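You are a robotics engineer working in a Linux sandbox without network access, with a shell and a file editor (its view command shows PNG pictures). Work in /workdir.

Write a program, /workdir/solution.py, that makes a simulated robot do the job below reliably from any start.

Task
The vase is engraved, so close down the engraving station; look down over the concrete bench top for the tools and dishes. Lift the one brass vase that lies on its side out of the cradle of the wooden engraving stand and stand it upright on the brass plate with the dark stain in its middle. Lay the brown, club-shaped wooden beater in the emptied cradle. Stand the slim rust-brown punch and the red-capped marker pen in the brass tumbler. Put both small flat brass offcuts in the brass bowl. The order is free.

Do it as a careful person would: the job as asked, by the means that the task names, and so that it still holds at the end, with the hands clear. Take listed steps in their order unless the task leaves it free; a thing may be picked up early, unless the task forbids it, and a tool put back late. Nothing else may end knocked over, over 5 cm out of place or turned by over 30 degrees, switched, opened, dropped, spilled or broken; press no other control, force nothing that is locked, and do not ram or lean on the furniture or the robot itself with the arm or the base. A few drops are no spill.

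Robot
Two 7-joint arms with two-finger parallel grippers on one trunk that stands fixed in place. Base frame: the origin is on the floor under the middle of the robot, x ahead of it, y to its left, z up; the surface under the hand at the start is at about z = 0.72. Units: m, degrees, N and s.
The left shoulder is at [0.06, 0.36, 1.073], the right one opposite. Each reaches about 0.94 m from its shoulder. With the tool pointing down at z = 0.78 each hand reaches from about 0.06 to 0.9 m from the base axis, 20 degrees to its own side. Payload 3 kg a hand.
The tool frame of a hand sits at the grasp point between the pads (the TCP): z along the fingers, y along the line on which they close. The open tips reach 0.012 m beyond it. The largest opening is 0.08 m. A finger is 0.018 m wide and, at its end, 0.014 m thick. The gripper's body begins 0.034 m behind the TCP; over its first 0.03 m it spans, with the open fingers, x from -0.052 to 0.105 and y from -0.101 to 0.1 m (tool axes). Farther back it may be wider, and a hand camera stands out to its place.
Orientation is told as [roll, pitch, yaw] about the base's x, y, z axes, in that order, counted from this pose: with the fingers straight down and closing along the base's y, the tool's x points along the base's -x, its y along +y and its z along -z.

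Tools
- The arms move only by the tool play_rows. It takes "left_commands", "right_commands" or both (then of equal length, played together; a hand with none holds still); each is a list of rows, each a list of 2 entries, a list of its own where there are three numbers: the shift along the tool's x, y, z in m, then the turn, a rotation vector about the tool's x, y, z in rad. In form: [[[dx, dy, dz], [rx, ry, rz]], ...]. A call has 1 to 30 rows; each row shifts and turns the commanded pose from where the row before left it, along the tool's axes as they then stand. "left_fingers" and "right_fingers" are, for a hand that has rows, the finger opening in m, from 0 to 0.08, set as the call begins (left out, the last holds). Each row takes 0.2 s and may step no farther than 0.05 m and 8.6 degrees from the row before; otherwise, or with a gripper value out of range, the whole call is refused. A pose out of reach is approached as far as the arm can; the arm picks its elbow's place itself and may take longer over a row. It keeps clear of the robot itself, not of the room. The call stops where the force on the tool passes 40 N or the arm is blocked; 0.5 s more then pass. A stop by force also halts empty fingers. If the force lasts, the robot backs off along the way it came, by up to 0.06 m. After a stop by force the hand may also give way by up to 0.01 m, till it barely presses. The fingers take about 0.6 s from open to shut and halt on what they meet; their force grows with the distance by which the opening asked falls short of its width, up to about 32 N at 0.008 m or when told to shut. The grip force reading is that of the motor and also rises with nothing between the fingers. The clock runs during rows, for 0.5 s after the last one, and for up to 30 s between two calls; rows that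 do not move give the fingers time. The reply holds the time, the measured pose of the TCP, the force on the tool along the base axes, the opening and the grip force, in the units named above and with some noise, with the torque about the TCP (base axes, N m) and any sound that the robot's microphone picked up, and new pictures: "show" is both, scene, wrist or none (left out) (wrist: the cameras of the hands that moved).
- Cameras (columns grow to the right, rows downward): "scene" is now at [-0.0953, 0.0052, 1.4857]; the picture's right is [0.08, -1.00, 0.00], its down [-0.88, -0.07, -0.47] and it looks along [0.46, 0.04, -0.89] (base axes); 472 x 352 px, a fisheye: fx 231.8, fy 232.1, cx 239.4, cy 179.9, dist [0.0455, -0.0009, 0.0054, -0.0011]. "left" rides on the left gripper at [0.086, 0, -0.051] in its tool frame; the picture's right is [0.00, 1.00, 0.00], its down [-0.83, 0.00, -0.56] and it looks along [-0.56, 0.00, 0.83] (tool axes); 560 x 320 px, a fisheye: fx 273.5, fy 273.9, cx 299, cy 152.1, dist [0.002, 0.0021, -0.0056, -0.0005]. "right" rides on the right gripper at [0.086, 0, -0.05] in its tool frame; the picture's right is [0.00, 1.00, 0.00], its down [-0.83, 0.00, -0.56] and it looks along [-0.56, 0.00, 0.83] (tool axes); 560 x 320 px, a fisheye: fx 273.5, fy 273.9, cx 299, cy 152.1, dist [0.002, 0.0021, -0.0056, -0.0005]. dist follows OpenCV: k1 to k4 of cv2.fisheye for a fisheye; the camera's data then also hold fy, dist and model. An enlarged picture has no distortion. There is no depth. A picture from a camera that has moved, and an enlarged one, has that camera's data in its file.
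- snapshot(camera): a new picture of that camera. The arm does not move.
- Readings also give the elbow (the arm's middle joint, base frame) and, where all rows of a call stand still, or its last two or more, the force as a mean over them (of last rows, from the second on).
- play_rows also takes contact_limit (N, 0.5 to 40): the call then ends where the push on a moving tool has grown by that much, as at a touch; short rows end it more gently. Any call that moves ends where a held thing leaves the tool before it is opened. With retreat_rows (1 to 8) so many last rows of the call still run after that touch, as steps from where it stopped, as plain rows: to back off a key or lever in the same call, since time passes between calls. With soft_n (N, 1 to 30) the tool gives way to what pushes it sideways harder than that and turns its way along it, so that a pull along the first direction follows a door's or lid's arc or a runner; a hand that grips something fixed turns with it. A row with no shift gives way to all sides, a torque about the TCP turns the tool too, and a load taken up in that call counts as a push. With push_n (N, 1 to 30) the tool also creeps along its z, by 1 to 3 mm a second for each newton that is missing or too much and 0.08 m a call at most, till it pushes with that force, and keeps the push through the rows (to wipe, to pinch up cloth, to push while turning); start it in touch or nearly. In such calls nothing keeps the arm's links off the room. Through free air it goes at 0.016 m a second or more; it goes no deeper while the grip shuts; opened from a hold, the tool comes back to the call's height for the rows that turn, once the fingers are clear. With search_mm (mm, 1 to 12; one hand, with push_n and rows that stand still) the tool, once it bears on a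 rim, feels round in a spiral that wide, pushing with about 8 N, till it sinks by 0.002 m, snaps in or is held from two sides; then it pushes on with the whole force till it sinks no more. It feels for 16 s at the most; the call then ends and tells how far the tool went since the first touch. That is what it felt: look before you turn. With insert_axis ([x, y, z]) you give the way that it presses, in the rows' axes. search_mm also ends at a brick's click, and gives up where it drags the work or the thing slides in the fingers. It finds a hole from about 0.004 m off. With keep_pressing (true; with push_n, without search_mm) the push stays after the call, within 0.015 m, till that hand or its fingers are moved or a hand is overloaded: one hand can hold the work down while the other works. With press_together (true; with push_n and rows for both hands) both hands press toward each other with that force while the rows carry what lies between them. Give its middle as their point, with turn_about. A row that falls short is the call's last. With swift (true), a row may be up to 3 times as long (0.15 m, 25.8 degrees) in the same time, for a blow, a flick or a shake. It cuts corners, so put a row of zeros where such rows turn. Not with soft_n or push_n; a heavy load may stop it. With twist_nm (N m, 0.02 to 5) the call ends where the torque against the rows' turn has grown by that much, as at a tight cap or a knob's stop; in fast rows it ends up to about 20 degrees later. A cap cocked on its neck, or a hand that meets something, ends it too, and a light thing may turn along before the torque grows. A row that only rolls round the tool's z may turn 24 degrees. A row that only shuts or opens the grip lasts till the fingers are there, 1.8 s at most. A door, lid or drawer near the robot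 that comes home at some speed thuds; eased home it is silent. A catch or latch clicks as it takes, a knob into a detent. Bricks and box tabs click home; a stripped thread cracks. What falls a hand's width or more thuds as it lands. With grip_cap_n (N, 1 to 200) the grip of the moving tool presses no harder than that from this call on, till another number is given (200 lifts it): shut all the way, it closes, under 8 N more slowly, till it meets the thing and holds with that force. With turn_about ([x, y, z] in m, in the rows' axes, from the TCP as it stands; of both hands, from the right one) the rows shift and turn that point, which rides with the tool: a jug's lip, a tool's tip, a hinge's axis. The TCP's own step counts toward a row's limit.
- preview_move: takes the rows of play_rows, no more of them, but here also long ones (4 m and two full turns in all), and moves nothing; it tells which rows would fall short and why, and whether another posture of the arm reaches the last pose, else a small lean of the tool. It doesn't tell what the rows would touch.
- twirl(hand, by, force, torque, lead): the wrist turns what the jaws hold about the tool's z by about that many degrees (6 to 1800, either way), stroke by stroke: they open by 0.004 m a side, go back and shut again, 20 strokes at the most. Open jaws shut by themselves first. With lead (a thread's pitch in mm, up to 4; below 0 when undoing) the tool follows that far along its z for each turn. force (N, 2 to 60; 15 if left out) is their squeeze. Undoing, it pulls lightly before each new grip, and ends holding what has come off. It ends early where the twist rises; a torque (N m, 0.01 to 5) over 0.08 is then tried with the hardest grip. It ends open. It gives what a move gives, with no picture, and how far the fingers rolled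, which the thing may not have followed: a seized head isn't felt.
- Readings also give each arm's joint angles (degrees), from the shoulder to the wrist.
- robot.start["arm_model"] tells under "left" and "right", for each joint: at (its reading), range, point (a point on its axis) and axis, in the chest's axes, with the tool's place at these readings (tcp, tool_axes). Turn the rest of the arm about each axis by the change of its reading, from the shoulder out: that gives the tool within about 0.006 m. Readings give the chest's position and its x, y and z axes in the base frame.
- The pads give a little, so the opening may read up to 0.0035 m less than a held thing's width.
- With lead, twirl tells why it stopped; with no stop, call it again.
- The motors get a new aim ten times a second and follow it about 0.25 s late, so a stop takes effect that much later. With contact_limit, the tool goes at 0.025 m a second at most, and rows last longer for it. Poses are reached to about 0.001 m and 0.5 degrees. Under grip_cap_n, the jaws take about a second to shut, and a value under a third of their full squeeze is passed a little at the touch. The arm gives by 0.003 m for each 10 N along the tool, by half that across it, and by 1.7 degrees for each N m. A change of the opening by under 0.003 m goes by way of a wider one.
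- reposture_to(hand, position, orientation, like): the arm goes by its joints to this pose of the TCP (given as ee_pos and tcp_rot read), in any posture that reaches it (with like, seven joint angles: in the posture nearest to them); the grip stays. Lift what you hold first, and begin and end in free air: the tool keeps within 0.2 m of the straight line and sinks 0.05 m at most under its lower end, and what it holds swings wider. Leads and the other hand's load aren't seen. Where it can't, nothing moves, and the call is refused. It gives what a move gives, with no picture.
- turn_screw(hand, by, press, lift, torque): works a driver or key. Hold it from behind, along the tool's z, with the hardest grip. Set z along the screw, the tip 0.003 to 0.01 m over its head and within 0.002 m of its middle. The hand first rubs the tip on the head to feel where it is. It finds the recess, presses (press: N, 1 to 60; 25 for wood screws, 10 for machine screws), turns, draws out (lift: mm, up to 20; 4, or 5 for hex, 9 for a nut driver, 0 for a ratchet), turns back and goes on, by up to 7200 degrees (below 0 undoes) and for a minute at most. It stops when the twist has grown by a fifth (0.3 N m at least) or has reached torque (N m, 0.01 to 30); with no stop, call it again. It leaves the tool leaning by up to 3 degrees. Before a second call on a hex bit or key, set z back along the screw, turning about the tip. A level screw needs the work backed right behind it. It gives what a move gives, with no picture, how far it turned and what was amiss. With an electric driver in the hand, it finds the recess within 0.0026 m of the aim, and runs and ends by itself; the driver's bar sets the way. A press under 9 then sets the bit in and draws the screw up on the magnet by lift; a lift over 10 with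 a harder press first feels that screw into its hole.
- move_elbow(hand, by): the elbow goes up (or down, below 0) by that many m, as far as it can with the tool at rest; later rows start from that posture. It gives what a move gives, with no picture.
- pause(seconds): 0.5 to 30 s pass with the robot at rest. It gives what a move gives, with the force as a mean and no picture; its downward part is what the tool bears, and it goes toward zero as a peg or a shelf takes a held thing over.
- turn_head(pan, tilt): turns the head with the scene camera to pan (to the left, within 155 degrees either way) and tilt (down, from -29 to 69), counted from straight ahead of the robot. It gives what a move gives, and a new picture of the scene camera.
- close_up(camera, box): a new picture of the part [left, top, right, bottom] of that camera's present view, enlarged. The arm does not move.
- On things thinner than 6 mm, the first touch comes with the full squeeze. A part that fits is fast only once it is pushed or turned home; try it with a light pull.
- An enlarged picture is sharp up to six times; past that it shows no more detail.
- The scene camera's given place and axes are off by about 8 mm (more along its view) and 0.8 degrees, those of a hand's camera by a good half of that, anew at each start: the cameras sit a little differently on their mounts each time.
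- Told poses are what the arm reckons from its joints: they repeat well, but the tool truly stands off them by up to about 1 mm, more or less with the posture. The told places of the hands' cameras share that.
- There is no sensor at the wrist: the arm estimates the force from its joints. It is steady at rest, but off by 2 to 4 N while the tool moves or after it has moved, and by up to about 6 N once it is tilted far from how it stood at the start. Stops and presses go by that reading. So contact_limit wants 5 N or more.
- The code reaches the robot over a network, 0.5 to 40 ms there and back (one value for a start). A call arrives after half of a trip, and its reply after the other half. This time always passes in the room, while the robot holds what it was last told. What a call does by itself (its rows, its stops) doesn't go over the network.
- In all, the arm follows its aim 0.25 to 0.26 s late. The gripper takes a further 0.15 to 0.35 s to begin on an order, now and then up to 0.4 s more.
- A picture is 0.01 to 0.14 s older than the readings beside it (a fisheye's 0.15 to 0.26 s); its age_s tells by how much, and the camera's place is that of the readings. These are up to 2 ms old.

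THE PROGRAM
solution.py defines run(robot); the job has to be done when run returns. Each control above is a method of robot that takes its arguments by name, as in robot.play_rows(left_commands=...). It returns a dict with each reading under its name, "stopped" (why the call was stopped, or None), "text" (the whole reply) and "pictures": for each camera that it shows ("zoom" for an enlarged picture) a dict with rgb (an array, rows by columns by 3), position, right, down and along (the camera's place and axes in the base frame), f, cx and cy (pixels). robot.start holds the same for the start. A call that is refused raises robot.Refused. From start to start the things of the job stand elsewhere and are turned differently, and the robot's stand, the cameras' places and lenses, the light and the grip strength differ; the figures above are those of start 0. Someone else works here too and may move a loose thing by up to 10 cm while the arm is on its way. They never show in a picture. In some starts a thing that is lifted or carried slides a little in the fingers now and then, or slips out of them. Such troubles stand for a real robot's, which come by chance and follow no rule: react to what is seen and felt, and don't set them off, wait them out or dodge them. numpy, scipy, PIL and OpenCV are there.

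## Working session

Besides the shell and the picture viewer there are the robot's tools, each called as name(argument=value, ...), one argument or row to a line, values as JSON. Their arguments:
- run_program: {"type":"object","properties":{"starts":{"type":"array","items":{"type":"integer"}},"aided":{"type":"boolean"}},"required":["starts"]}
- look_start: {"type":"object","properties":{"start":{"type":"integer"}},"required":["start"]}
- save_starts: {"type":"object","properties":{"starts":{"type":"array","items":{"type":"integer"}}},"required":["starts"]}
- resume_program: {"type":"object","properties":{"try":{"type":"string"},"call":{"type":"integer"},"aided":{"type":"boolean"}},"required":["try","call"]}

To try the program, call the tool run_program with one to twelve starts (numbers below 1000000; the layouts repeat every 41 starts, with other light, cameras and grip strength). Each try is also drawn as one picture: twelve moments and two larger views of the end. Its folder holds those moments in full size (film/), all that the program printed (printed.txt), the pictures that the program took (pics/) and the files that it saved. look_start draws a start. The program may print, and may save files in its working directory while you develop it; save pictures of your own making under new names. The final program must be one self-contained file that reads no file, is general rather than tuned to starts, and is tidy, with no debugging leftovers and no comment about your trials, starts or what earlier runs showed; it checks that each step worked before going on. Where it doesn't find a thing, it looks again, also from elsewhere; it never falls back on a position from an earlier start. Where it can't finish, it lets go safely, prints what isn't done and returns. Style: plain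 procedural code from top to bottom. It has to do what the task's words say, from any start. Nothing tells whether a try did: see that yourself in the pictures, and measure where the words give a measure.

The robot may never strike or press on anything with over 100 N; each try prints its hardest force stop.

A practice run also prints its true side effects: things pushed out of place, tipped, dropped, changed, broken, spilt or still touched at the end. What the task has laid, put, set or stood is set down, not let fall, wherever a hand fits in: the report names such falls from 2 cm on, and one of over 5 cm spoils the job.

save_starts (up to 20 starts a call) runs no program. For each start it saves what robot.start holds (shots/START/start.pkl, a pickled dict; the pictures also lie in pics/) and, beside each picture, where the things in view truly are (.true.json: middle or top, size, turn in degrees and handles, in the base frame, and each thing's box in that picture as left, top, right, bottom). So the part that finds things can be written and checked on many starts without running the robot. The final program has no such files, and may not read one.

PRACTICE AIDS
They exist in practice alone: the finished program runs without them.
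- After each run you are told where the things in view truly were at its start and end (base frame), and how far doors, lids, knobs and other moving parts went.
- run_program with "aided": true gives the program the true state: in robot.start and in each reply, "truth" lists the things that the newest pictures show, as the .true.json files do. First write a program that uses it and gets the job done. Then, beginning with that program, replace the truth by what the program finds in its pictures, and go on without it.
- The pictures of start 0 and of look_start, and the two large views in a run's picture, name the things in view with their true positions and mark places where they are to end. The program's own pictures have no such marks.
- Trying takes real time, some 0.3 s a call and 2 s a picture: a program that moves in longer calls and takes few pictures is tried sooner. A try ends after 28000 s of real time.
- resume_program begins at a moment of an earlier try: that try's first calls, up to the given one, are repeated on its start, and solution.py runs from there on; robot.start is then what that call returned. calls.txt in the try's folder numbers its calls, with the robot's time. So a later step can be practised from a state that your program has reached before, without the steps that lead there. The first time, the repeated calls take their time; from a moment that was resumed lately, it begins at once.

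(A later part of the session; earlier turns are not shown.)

```bash
cd /workdir && ls && wc -l src/*.py
```

```text
__pycache__
dev
pics
runs
shots
solution.py
src
src_v015
start0
tools
   27 src/1_head.py
  161 src/2_arm.py
  123 src/3_cam.py
  288 src/4_find.py
  313 src/5_plan.py
  105 src/6_move.py
  216 src/7_look.py
  175 src/8_job.py
 1408 total
```

```bash
cd /workdir && cat src/1_*.py src/2_*.py src/3_*.py
```

```text
"""Close down the engraving station."""
import itertools

import cv2
import numpy as np
from scipy.ndimage import distance_transform_edt
from scipy.optimize import least_squares
from scipy.spatial import cKDTree
from scipy.spatial.transform import Rotation

SIDE = {'left': 1, 'right': -1}
UP = np.array([0.0, 0.0, 1.0])
BENCH = 0.72

now = {}
arms = {}
lenses = {}
mounts = {}
textures = []
ties = []
concrete = {}
things = {}
rests = {}
done = []
unsure = set()
bumps = []
dice = np.random.default_rng(0)


# ---------------------------------------------------------------- kinematics

def turned(axes, angles):
    return Rotation.from_euler(axes, angles, degrees=True).as_matrix()


def tool_axes(yaw, pitch):
    """Tool axes as columns, with the closing line level. Pitch turns about that line and lifts the camera."""
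    angles = np.stack(np.broadcast_arrays(yaw, pitch + 180.0), -1)
    return turned('ZY', angles.reshape(-1, 2)).reshape(angles.shape[:-1] + (3, 3))


def frames(poses):
    """TCP and tool axes of poses, each given as (x, y, z, yaw, pitch)."""
    return poses[..., :3], tool_axes(poses[..., 3], poses[..., 4])


def wrap(angle, period=360):
    return (angle + period / 2) % period - period / 2


def in_parts(function, *arrays):
    """A function of many rows, worked out a part at a time to spare memory."""
    return np.concatenate([function(*(array[i:i + 250] for array in arrays)) for i in range(0, len(arrays[0]), 250)])


def read_arms(start):
    """Keep each arm's joint axes in the base frame."""
    chest, axes = np.array(start['chest position']), np.array(start['chest axes'])
    for hand, model in start['arm_model'].items():
        axis = np.array(model['axis']) @ axes
        axis /= np.linalg.norm(axis, axis=1, keepdims=True)
        arms[hand] = dict(
            at=np.array(model['at']), range=np.array(model['range']), axis=axis,
            cross=np.array([np.cross(np.eye(3), a) for a in axis]),
            point=np.array(model['point']) @ axes + chest, tcp=np.array(model['tcp']) @ axes + chest,
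            tool=Rotation.from_matrix((np.array(model['tool_axes']) @ axes).T).as_matrix())


def forward(hand, q):
    """TCP, tool axes, joint axes and joint points for rows of joint angles."""
    arm = arms[hand]
    angle = np.radians(np.atleast_2d(q) - arm['at'])[:, :, None, None]
    turns = np.eye(3) + np.sin(angle) * arm['cross'] + (1 - np.cos(angle)) * (arm['cross'] @ arm['cross'])
    R, p, axes, points = np.tile(np.eye(3), (len(angle), 1, 1)), 0.0, [], []
    for j in range(7):
        axes.append(R @ arm['axis'][j])
        points.append(R @ arm['point'][j] + p)
        R = R @ turns[:, j]
        p = points[j] - R @ arm['point'][j]
    return R @ arm['tcp'] + p, R @ arm['tool'], np.stack(axes, 1), np.stack(points, 1)


def nudge(hand, q, p, R, urge):
    """Joints a least step nearer to poses, plus what of the urge leaves the tool still; and the miss before that."""
    tcp, tool, axes, points = forward(hand, q)
    miss = np.c_[p - tcp, 0.25 * Rotation.from_matrix(R @ np.swapaxes(tool, 1, 2)).as_rotvec()]
    effect = np.concatenate([np.cross(axes, tcp[:, None] - points), 0.25 * axes], 2)
    rest = miss - np.einsum('nji,nj->ni', effect, urge)
    pull = np.linalg.solve(np.swapaxes(effect, 1, 2) @ effect + 1e-4 * np.eye(6), rest[..., None])
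    step = np.degrees(urge + (effect @ pull)[..., 0])
    step /= np.maximum(np.abs(step).max(1, keepdims=True) / 20, 1)
    return np.clip(q + step, *arms[hand]['range'].T), np.linalg.norm(miss, axis=1)


def solve(hand, poses):
    """Joint angles for poses, each from another random posture; and how far each misses."""
    x, y, _ = (poses[:, :3] - arms[hand]['point'][1]).T
    bearing = np.degrees(np.arctan2(y, x))
    swivel, twist = dice.uniform(-1, 1, (2, len(poses))) * dice.uniform(0, 1, len(poses)) ** 0.5 * [[100], [150]]
    q = np.tile([0.0, 30, 0, 100, 0, 70, 0], (len(poses), 1))
    q[:, 0], q[:, 2], q[:, 4] = swivel - SIDE[hand] * bearing, -swivel, twist
    q[:, 6] = wrap(SIDE[hand] * (poses[:, 3] - bearing) - twist + 45) - 45
    low, high = arms[hand]['range'].T
    p, R = frames(poses)
    for gain in [0.1] * 22 + [0] * 4:
        q, miss = nudge(hand, q, p, R, -gain * ((2 * q - low - high) / (high - low)) ** 5)
    return q, miss


def follow(hand, q, paths):
    """The joint angles that the arm takes along paths of poses when it is moved by rows; and its worst miss."""
    course, worst = [], 0
    for poses in np.swapaxes(paths, 0, 1):
        for _ in range(3):
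            q, miss = nudge(hand, q, *frames(poses), 0 * q)
        course.append(q)
        worst = np.maximum(worst, miss)
    return np.stack(course, 1), worst


def levelled(hand, q):
    """The nearest joint angles at which the fingers close along a level line."""
    for _ in range(3):
        _, R, axes, _ = forward(hand, q)
        slope = np.cross(axes, R[:, None, :, 1])[..., 2]
        q = q - np.degrees(slope * R[:, 2:, 1] / ((slope ** 2).sum(1, keepdims=True) + 0.01))
    return q


def grid(xs, ys, zs):
    return np.array(list(itertools.product(xs, ys, zs)), float)


def box_points(low, high, step):
    """Points on the faces of a box."""
    points = grid(*[np.linspace(a, b, int(np.ceil((b - a) / step)) + 1) for a, b in zip(low, high)])
    return points[(np.isclose(points, low) | np.isclose(points, high)).any(1)]


def hand_balls(opening):
    """The gripper as balls (x, y, z, radius) in the tool frame."""
    half = opening / 2
    parts = [(box_points([-0.014, -0.095, -0.096], [0.014, 0.095, -0.042], 0.018), 0.008),
             (box_points([-0.046, -0.012, -0.078], [-0.034, 0.012, -0.052], 0.014), 0.006),
             (box_points([0.080, -0.010, -0.076], [0.103, 0.010, -0.055], 0.012), 0.006),
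             (grid([0.035, 0.06], [0], [-0.08]), 0.016),
             (grid([-0.005, 0.005], [-half - 0.007, half + 0.007], [0.005, -0.004]), 0.007),
             (grid([-0.005, 0.005], [-half - 0.016, half + 0.016], [-0.017, -0.028]), 0.009),
             (grid([0], [0], [-0.14, -0.175]), 0.047),
             (grid([-0.045, 0.045], [-0.045, 0.045], [-0.125]), 0.022)]
    return np.vstack([np.c_[points, np.full(len(points), radius)] for points, radius in parts])


def placed(balls, p, R):
    """Balls of a frame, in the base frame, for each pose of that frame."""
    centres = balls[:, :3] @ np.swapaxes(R, -1, -2) + p[..., None, :]
    return np.concatenate([centres, np.broadcast_to(balls[:, 3:], centres.shape[:-1] + (1,))], -1)


def link_balls(hand, q):
    """The arm from the shoulder to the wrist as balls, for rows of joint angles."""
    p, R, axes, points = forward(hand, q)
    shoulder, elbow, wrist = points[:, 1], points[:, 3], points[:, 5]
    balls = [(shoulder + (elbow - shoulder) * t, r) for t, r in ((0.25, 0.09), (0.5, 0.08), (0.75, 0.085), (1, 0.11))]
    balls += [(elbow + (wrist - elbow) * t, 0.075) for t in (0.25, 0.45, 0.65, 0.85)]
    balls += [(wrist + axes[:, 5] * side + (elbow - wrist) * t, 0.055) for side in (-0.07, 0.07) for t in (0, 0.25)]
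    balls += [(wrist, 0.062), (p - 0.21 * R[:, :, 2], 0.055), (p - 0.245 * R[:, :, 2], 0.055)]
    return np.stack([np.c_[centre, np.full(len(p), r)] for centre, r in balls], 1)


def column_balls(hand):
    """The fixed column under a shoulder."""
    return np.array([[*(arms[hand]['point'][0] - drop * UP), r]
                     for drop, r in ((0, 0.115), (0.1, 0.1), (0.19, 0.085), (0.28, 0.1))])


def joints(hand):
    return np.array(now[hand + '_joint angles'])


def pose(hand):
    return np.array(now[hand + '_ee_pos']), turned('xyz', now[hand + '_tcp_rot']) @ tool_axes(0, 0)


def body_balls(hand):
    """One whole arm with its gripper, as it stands."""
    return np.vstack([column_balls(hand), link_balls(hand, joints(hand))[0],
                      placed(hand_balls(now[hand + '_width']), *pose(hand))])


# ------------------------------------------------------------------- cameras

CAMERAS = ('scene', 'left', 'right')
PATCH, SLACK = 16, 22   # half the side of a patch of texture, and how far it is looked for, in cells


def camera_frame(view, fix=None):
    """Place and axes (rows: right, down, along) of a view, with its mount's error taken out."""
    fix = mounts.get(view['camera'], np.zeros(6)) if fix is None else fix
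    axes = np.array([view['right'], view['down'], view['along']])
    return view['position'] + fix[:3] @ axes, Rotation.from_rotvec(fix[3:]).as_matrix() @ axes


def project(view, points):
    """Pixels of base-frame points; what is behind the camera lands far outside the picture."""
    eye, axes = camera_frame(view)
    x, y, z = np.moveaxis((points - eye) @ axes.T, -1, 0)
    if 'dist' in view:
        r = np.maximum(np.hypot(x, y), 1e-9)
        angle = np.minimum(np.arctan2(r, z), 1.5)
        scale = angle * np.polyval([*view['dist'][::-1], 1], angle ** 2) / r
    else:
        scale = 1 / np.maximum(z, 0.01)
    return np.stack([view['cx'] + view['f'] * x * scale, view['cy'] + view.get('fy', view['f']) * y * scale], -1)


def make_view(picture, camera):
    """A picture with its log colours and a mask of the pixels that the robot does not cover."""
    view = dict(picture, camera=camera)
    view['log'] = np.log(picture['rgb'].astype(np.float32) + 10)
    view['free'] = np.ones(picture['rgb'].shape[:2], np.uint8)
    eye, axes = camera_frame(view)
    balls = np.vstack([body_balls(hand) for hand in SIDE])
    balls = balls[(balls[:, :3] - eye) @ axes[2] > balls[:, 3] + 0.03]
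    sight = balls[:, :3] - eye
    across = np.cross(sight, axes[1])
    around = np.linspace(0, 2 * np.pi, 12, endpoint=False)[:, None, None]
    rims = balls[:, :3] + (balls[:, 3:] + 0.003) * (
        np.cos(around) * unit(across) + np.sin(around) * unit(np.cross(sight, across)))
    for rim in np.swapaxes(project(view, rims), 0, 1):
        cv2.fillConvexPoly(view['free'], np.clip(rim, -9999, 9999).astype(np.int32), 0)
    return view


def unit(v):
    return v / np.linalg.norm(v, axis=-1, keepdims=True)


def plane_points(origin, half, step):
    """A level grid of points; columns follow x, rows follow y."""
    x, y = (np.arange(-round(h / step), round(h / step) + 1) * step for h in half)
    return origin + np.stack(np.broadcast_arrays(x[None], y[:, None], 0), -1)


def rectify(view, points):
    """The view's log colours at a grid of points, and where it sees them."""
    pixels = project(view, points).astype(np.float32)
    seen = cv2.remap(view['free'], pixels, None, cv2.INTER_NEAREST)
    return cv2.remap(view['log'], pixels, None, cv2.INTER_LINEAR, borderMode=cv2.BORDER_REPLICATE), seen > 0


def blur(image, sigma):
    return cv2.GaussianBlur(image, (0, 0), sigma)


def texture(view):
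    """A view's frame, the bench's fine texture in it, where whole patches of that are seen, and the rays to it."""
    points = plane_points(np.array([0.48, 0, BENCH]), (0.32, 0.75), 0.0015)
    colours, seen = rectify(view, points)
    grey = colours.mean(2)
    whole = cv2.erode(seen.astype(np.uint8), np.ones((2 * PATCH + 9,) * 2), borderValue=0)
    eye, axes = camera_frame(view)
    frame = {key: view[key] for key in ('camera', 'position', 'right', 'down', 'along')}
    return frame, np.clip(blur(grey, 1) - blur(grey, 5), -0.04, 0.04), whole, np.float32((points - eye) @ axes.T)


def crest(before, top, after):
    """Where the parabola through three samples peaks, from the middle one."""
    return 0.5 * (before - after) / min(before - 2 * top + after, -1e-9)


def shared_spots(one, other):
    """Pairs of rays along which two views see the same spot of texture."""
    (_, image, whole, rays), (_, other_image, other_whole, other_rays) = one, other
    edge, spots = PATCH + SLACK, []
    for r, c in itertools.product(*(range(edge, n - edge, 20) for n in image.shape)):
        if not (whole[r, c] and other_whole[r, c]):
            continue
        fit = cv2.matchTemplate(other_image[r - edge:r + edge + 1, c - edge:c + edge + 1],
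                                image[r - PATCH:r + PATCH + 1, c - PATCH:c + PATCH + 1], cv2.TM_CCOEFF_NORMED)
        row, column = np.unravel_index(fit.argmax(), fit.shape)
        rivals = cv2.circle(fit.copy(), (int(column), int(row)), 5, -1, -1)
        if fit.max() > max(0.45, rivals.max() + 0.12) and 0 < min(row, column) and max(row, column) < 2 * SLACK:
            across = column + crest(*fit[row, column - 1:column + 2]) - SLACK
            down = row + crest(*fit[row - 1:row + 2, column]) - SLACK
            steps = other_rays[[r, r + 1], [c + 1, c]] - other_rays[r, c]
            spots.append((rays[r, c], other_rays[r, c] + [across, down] @ steps))
    return np.reshape(spots, (-1, 2, 3))


def calibrate(views):
    """Find the cameras' mount errors by making these views and the first ones agree on the bench's texture."""
    for view in views:
        new = texture(view)
        ties.extend((new[0], old[0], shared_spots(new, old)) for old in textures)
        if len(textures) < 5:
            textures.append(new)
    spread = np.tile([0.004] * 3 + [0.007] * 3, 3)

    def on_bench(view, rays, fixes):
        eye, axes = camera_frame(view, fixes[CAMERAS.index(view['camera'])])
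        rays = rays @ axes
        return (eye + rays * (BENCH - eye[2]) / rays[:, 2:])[:, :2]

    def misfit(x):
        fixes = (x * spread).reshape(-1, 6)
        gaps = [(on_bench(a, s[:, 0], fixes) - on_bench(b, s[:, 1], fixes)).ravel() for a, b, s in ties if len(s)]
        return np.concatenate(gaps + [x * 0.0006]) / 0.0006

    x = least_squares(misfit, np.zeros(len(spread)), loss='soft_l1').x
    mounts.update(zip(CAMERAS, (least_squares(misfit, x, loss='cauchy').x * spread).reshape(-1, 6)))
```

```bash
cd /workdir && cat src/4_*.py
```

```text
# ------------------------------------------------------ the things' shapes

def circle(count):
    around = np.linspace(0, 2 * np.pi, count, endpoint=False)
    return np.c_[np.cos(around), np.sin(around)]


def spindle(*sections):
    """A round thing along its x axis, from (x, radius, colour up to the next section) in mm."""
    rings = np.array([np.c_[np.full(24, x), r * circle(24)] for x, r, _ in sections]) / 1000
    return [(rings[i:i + 2], sections[i][2]) for i in range(len(rings) - 1)]


def dish(*sections):
    """A brass dish from (depth under the rim, radius) in mm."""
    rings = np.array([np.c_[r * circle(64), np.full(64, -depth)] for depth, r in sections]) / 1000
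    return [(rings[i:i + 2], 'brass') for i in range(len(rings) - 1)]


STRIP = [(grid([-0.025, 0.025], [-0.008, 0.008], [-0.006, 0.002]).reshape(2, 4, 3), 'brass')]

# Each thing: its pieces (pairs of rings), the height of its origin over the bench when it lies there,
# and after how many degrees it looks the same.
SHAPES = {
    'plate': (dish((0, 99), (3, 99), (20, 76)), 0.020, 0),
    'bowl': (dish((0, 57), (15, 54), (30, 47), (42, 37), (50, 26)), 0.050, 0),
    'tumbler': (dish((0, 37), (95, 28)), 0.095, 0),
    'pen': (spindle((-67.5, 8.3, 'red'), (-59, 8.3, 'white'), (21, 9, 'red'), (63, 9, 'red'), (67.5, 6, '')),
            0.009, 360),
    'beater': (spindle((-125, 18, 'wood'), (0, 18, 'wood'), (40, 15.5, 'wood'), (118, 14.5, 'wood'), (125, 8, '')),
               0.016, 360),
    'punch': (spindle((-57.5, 5, 'dark'), (25, 5, 'dark'), (49, 2.7, ''), (57.5, 1.5, '')), 0.005, 360),
    'first offcut': (STRIP, 0.006, 180),
    'second offcut': (STRIP, 0.006, 180),
    'vase': (spindle(*[(x, r, 'brass') for x, r in (
        (-151, 34), (-135, 20), (-115, 15), (-88, 13), (-68, 17), (-48, 14.5), (-30, 16.5), (0, 22.5), (40, 37),
        (65, 41), (88, 37), (118, 25), (140, 33), (151, 37))]), 0.039, 360),
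}

# The stand and what stands by it, as boxes: x and y from the cradle's middle along the stand's sides, z from the floor.
FIXTURES = [
    ((-0.228, -0.135, 0.935), (0.24, 0.13, 1.005)),   # the stand's board
    ((-0.165, -0.105, 1.0), (0.22, 0.11, 1.03)),      # its rails
    ((-0.145, -0.095, 0.72), (0.2, 0.09, 0.94)),      # its leg
    ((-0.165, -0.125, 0.72), (0.2, 0.12, 0.755)),     # its foot
    ((-0.47, 0.32, 0.72), (-0.21, 0.44, 0.75)),       # the slipper
    ((-0.39, 0.35, 0.72), (-0.23, 0.44, 0.77)),       # its straps
    ((-0.41, 0.46, 0.72), (0.05, 0.62, 1.09)),        # the finished vases
    ((-0.14, 0.42, 0.72), (0.0, 0.5, 0.85)),          # the belly of the nearest one
    ((-0.52, 0.6, 0.72), (0.05, 0.86, 1.13)),         # what stands beyond them
]
LARGE = ('vase', 'beater', 'plate', 'bowl', 'tumbler')
CRADLE_SKEW = 13
CRADLED = 1.067   # the height of the vase's axis in the cradle


def rings_of(name):
    """A thing's surface as rings of points, a few millimetres apart."""
    return np.vstack([np.linspace(a, b, int(np.linalg.norm(a[0] - b[0]) / 0.005) + 2) for (a, b), _ in SHAPES[name][0]])


def heading(axes):
    return np.degrees(np.arctan2(axes[1, 0], axes[0, 0]))


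def surfaces(*but):
    """Points on each body whose place is known, but for some things."""
    clouds = [np.vstack(rings_of(name)) @ axes.T + centre
              for name, (centre, axes) in things.items() if name in SHAPES and name not in but]
    if 'cradle' in things:
        stand = turned('z', heading(things['cradle'][1]) - CRADLE_SKEW)
        clouds += [box_points(*box, 0.012) @ stand.T + things['cradle'][0] * [1, 1, 0] for box in FIXTURES]
    return clouds


# ------------------------------------------------------------ finding things

def ramp(x, low, high):
    return np.clip((x - low) / (high - low), 0, 1)


def colour_map(colour, colours, camera, step):
    """How well each cell fits a colour, judged against the concrete as this camera shows it."""
    relative = colours - concrete[camera]
    light, red, yellow = relative.mean(2), relative[..., 0] - relative[..., 1], relative[..., 1] - relative[..., 2]
    if colour == 'brass':
        glint = ramp(colours[..., 1], np.log(235), np.log(260))
        return np.maximum(ramp(yellow - np.maximum(red - 0.1, 0), 0.08, 0.24), 0.8 * glint)
    if colour == 'red':
        return ramp(red, 0.4, 0.8)
    if colour == 'wood':
        return ramp(red, 0.04, 0.15) * ramp(yellow - red, 0.2, 0.05) * ramp(red, 0.8, 0.55)
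    disc = cv2.getStructuringElement(cv2.MORPH_ELLIPSE, (int(0.014 / step) * 2 + 1,) * 2)
    if colour == 'white':
        return ramp(cv2.morphologyEx(relative[..., 2].copy(), cv2.MORPH_TOPHAT, disc), 0.15, 0.45)
    return ramp(cv2.morphologyEx(light, cv2.MORPH_BLACKHAT, disc), 0.3, 0.7) * ramp(yellow, 0.4, 0.2)


def edge_field(image):
    """Edges as complex numbers: the squared gradient, so that their sign does not matter."""
    gradient = cv2.Sobel(image, cv2.CV_32F, 1, 0, scale=1 / 8) + 1j * cv2.Sobel(image, cv2.CV_32F, 0, 1, scale=1 / 8)
    return (np.atleast_3d(gradient) ** 2).sum(2)


def edge_map(colours, sharpness):
    """A picture's edges, with strong ones all of about size 1."""
    smooth = blur(colours, sharpness)
    edges = edge_field(smooth + 1.5 * (smooth - smooth.mean(2, keepdims=True)))
    return edges / (np.abs(edges) + (0.07 / sharpness) ** 2)


def outline(name, angle, eye, step):
    """Masks of a thing, by colour, as an eye sees it against the level plane through its origin."""
    pieces = [(np.vstack(rings) @ turned('z', angle).T, colour) for rings, colour in SHAPES[name][0]]
    pieces = [(eye + (points - eye) * eye[2] / (eye[2] - points[:, 2:]), colour) for points, colour in pieces]
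    half = np.ceil((np.abs(np.vstack([points for points, _ in pieces])[:, :2]).max(0) + 0.012) / step).astype(int)
    masks = {}
    for points, colour in pieces:
        mask = masks.setdefault(colour, np.zeros((2 * half[::-1] + 1) * 4, np.uint8))
        corners = np.round(((points[:, :2] / step + half) * 4 + 1.5) * 16).astype(np.int32)
        cv2.fillConvexPoly(mask, cv2.convexHull(corners), 255, shift=4)
    return {colour: cv2.resize(mask, 2 * half + 1, interpolation=cv2.INTER_AREA).astype(np.float32) / 255
            for colour, mask in masks.items()}


def masked(views, height, *but):
    """The views without the known bodies that come up to about a height, but for some things."""
    clouds = [cloud[::3] for cloud in surfaces(*but) if cloud[:, 2].max() > height - 0.012]
    views = [dict(view, free=view['free'].copy()) for view in views]
    for view, cloud in itertools.product(views, clouds):
        eye, axes = camera_frame(view)
        ahead = cloud[unit(cloud - eye) @ axes[2] > 0.3]
        if len(ahead):
            hull = cv2.convexHull(project(view, ahead).astype(np.int32))
            cv2.fillConvexPoly(view['free'], hull, 0)
            margin = 0.008 * view['f'] / np.linalg.norm(ahead.mean(0) - eye)
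            cv2.polylines(view['free'], [hull], True, 0, int(margin) + 1)
    return views


def correlate(image, kernel):
    return cv2.filter2D(np.float32(image), -1, np.float32(kernel), borderType=cv2.BORDER_CONSTANT)


def match(name, views, origin, half, step, angles, expected=False):
    """How well the thing's outline and colours fit the views, for each angle and place on a level plane.

    A view of only a part of a small thing counts only where the thing is expected."""
    extent = max(np.abs(rings[..., :2]).max() for rings, _ in SHAPES[name][0])
    border = round((extent + 0.035) / step)
    points = plane_points(origin, [h + border * step for h in half], step)
    inner = np.s_[border:-border, border:-border]
    total = np.zeros((len(angles),) + points[inner].shape[:2], np.float32)
    shown = np.zeros_like(total)
    for view in views:
        colours, seen = rectify(view, points)
        eye = camera_frame(view)[0] - origin
        if (seen[inner].mean() < 0.02 and seen.mean() < 0.1) or unit(eye)[2] < 0.25:
            continue
        sharpness = max(0.8, 0.7 * np.linalg.norm(eye) / view['f'] / step)
        edges = seen * edge_map(colours, sharpness)
        maps = {}
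        for k, angle in enumerate(angles):
            masks = outline(name, angle, eye if max(half) < 0.2 else 9 * UP, step)
            whole = np.minimum(sum(masks.values()), 1)
            rim = edge_field(blur(whole, 0.6))
            rim /= np.sqrt(np.abs(rim)) + 1e-6
            rim /= np.abs(rim).sum()
            around = ramp(blur(whole, 0.004 / step), 0.02, 0.1) * (cv2.dilate(whole, None) < 0.1)
            fit = correlate(edges.real, rim.real) + correlate(edges.imag, rim.imag)
            masks.pop('', None)
            for colour, mask in masks.items():
                if colour not in maps:
                    maps[colour] = seen * colour_map(colour, colours, view['camera'], step)
                fit += correlate(maps[colour], mask / mask.sum() - around / around.sum()) / len(masks)
            share = correlate(seen, np.abs(rim))[inner]
            weight = 1 if name in LARGE or expected else ramp(share, 0.5, 0.9)
            total[k] += weight * fit[inner] / 2
            shown[k] += weight * share
    for scores, weights in zip(total, shown):
        scores /= np.maximum(weights + 0.05, 0.6)
    return total, shown, points[inner]


def refine(name, views, origin, angle, expected=False):
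    """The best fit close to a rough one: its score, its place, its angle, and how many whole views it rests on."""
    angles = angle + np.arange(-6.0, 7, 2) if SHAPES[name][2] else np.zeros(1)
    step = 0.0015 if name in LARGE else 0.001
    scores, shown, points = match(name, views, origin, (0.012, 0.012), step, angles, expected)
    best = np.unravel_index(scores.argmax(), scores.shape)
    shift = np.zeros(3)
    for i, size in enumerate(scores.shape):
        if 0 < best[i] < size - 1:
            shift[i] = crest(*scores[best[:i] + (slice(best[i] - 1, best[i] + 2),) + best[i + 1:]])
    return scores[best], points[best[1:]] + step * shift[::-1] * [1, 1, 0], angles[best[0]] + 2 * shift[0], shown[best]


def search(name, views, origin, half, more_views=()):
    """The best few fits of a thing in a part of a level plane, in order. More views help to judge them."""
    angles = np.arange(0, SHAPES[name][2] or 1, 6 if name in LARGE else 10)
    under = ['plate'] * bool(origin[2] > BENCH + SHAPES[name][1] + 0.002)
    views, more_views = (masked(some, origin[2], name, *under) for some in (views, more_views))
    scores, _, points = match(name, views, origin, half, 0.004 if name in LARGE else 0.0025, angles)
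    fits, least = [], 0.65 * scores.max()
    while not fits or (len(fits) < 5 and scores.max() > least):
        k, row, column = np.unravel_index(scores.argmax(), scores.shape)
        fits.append(refine(name, views + more_views, points[row, column], angles[k]))
        alike = np.abs(wrap(angles - angles[k], SHAPES[name][2] or 360)) < 90
        scores[alike[:, None, None] & (np.linalg.norm(points - points[row, column], axis=2) < 0.03)] = -1
    if name in things and abs(things[name][0][2] - origin[2]) < 0.002:
        fits.append(refine(name, views + more_views, things[name][0], heading(things[name][1]), expected=True))
    return sorted(fits, key=lambda fit: -fit[0])


def contour(name, centres, axes, eye):
    """Points round the outline of a round thing in many poses, with their radii, colours and whether they exist."""
    pieces = SHAPES[name][0]
    knots, radii = np.array([rings[0, 0, :2] for rings, _ in pieces] + [pieces[-1][0][1, 0, :2]]).T
    x = np.linspace(knots[0], knots[-1], 24)
    r = np.interp(x, knots, radii)
    along = axes[:, None, :, 0]
    spine = centres[:, None] + x[:, None] * along
    axial = ((eye - spine) * along).sum(2)
    radial = eye - spine - axial[..., None] * along
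    cosine = (r + np.gradient(r, x) * axial) / np.linalg.norm(radial, axis=2)
    side = np.arccos(np.clip(cosine, -1, 1))
    front = np.linspace(side[:, -1], 2 * np.pi * (axial[:, -1] > 0) - side[:, -1], 9, axis=1)[:, 1:-1]
    back = np.linspace(2 * np.pi * (axial[:, 0] < 0) - side[:, 0], side[:, 0], 9, axis=1)[:, 1:-1]
    around = np.hstack([side, front, -side[:, ::-1], back])[..., None]
    i = np.r_[0:24, [23] * 7, 23:-1:-1, [0] * 7]
    facing = unit(radial)[:, i]
    points = spine[:, i] + r[i, None] * (np.cos(around) * facing + np.sin(around) * np.cross(along, facing))
    colours = np.array([colour for _, colour in pieces])[np.searchsorted(knots[1:-1], x[i])]
    return points, r[i], colours, (np.abs(cosine[:, i]) < 1) | (i % 23 == 0)


def sample(image, pixels):
    """A picture's values at pixels given as complex numbers; nothing outside it."""
    return cv2.remap(image, np.float32(pixels.real), np.float32(pixels.imag), cv2.INTER_LINEAR)


def likeness(name, layers, centres, axes, lowest):
    """How well a round thing's outline and colours fit the views, in many poses."""
    total, shown = 0, 0
    for view, edges, maps in layers:
        eye = camera_frame(view)[0]
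        points, radii, colours, real = contour(name, centres, axes, eye)
        pixels = project(view, points) @ [1, 1j]
        outward = 1j * np.exp(1j * np.angle(np.roll(pixels, -1, 1) - np.roll(pixels, 1, 1)))
        metre = outward * view['f'] / np.linalg.norm(points - eye, axis=2)
        fit = (sample(edges, pixels) @ [1, -1j] * outward ** 2).real
        for colour, image in maps.items():
            inside, outside = pixels - metre * np.minimum(0.6 * radii, 0.008), pixels + metre * 0.004
            fit += (sample(image, inside) - sample(image, outside)) * (colours == colour)
        seen = real * (points[..., 2] > lowest) * sample(view['free'], pixels)
        total, shown = total + (fit * seen).mean(1) / 2, shown + seen.mean(1)
    return total / np.maximum(shown + 0.05, 0.6)


def fit_pose(name, views, pose_of, spread, doubt, lowest=0):
    """The changes, each within its spread, for which pose_of gives the pose that fits the views best.

    Doubt is the score that a change by a whole spread has to gain. The score is given too."""
    spread, layers = np.array(spread), []
    for view in views:
        step = np.linalg.norm(pose_of(0 * spread[None])[0] - view['position']) / view['f']
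        edges = edge_map(view['log'], max(1, 0.001 / step))
        maps = {colour: np.float32(colour_map(colour, blur(view['log'], 0.8), view['camera'], step))
                for colour in {colour for _, colour in SHAPES[name][0]} - {''}}
        layers.append((view, np.float32(np.dstack([edges.real, edges.imag])), maps))
    changes = dice.uniform(-1, 1, (24000, len(spread))) * dice.choice([0.2, 0.5, 1, 1], (24000, 1))
    for size in (0.12, 0.08, 0.05, 0.03, 0.015, 0):
        scores = in_parts(lambda some: likeness(name, layers, *pose_of(some), lowest), changes * spread)
        best = np.argsort(doubt * np.linalg.norm(changes, axis=1) - scores)[:50]
        if not size:
            return changes[best[0]] * spread, scores[best[0]]
        steps = size * dice.normal(size=(40, 50, len(spread))) * (np.arange(40) > 0)[:, None, None]
        changes = np.clip(changes[best] + steps, -1, 1).reshape(-1, len(spread))


def learn_concrete(views):
    """Note the bench's colour in each camera."""
    points = plane_points(np.array([0.45, 0, BENCH]), (0.15, 0.4), 0.005)
    for camera in {view['camera'] for view in views}:
        shown = [rectify(view, points) for view in views if view['camera'] == camera]
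        concrete[camera] = np.median(np.vstack([colours[seen] for colours, seen in shown]), 0)
```

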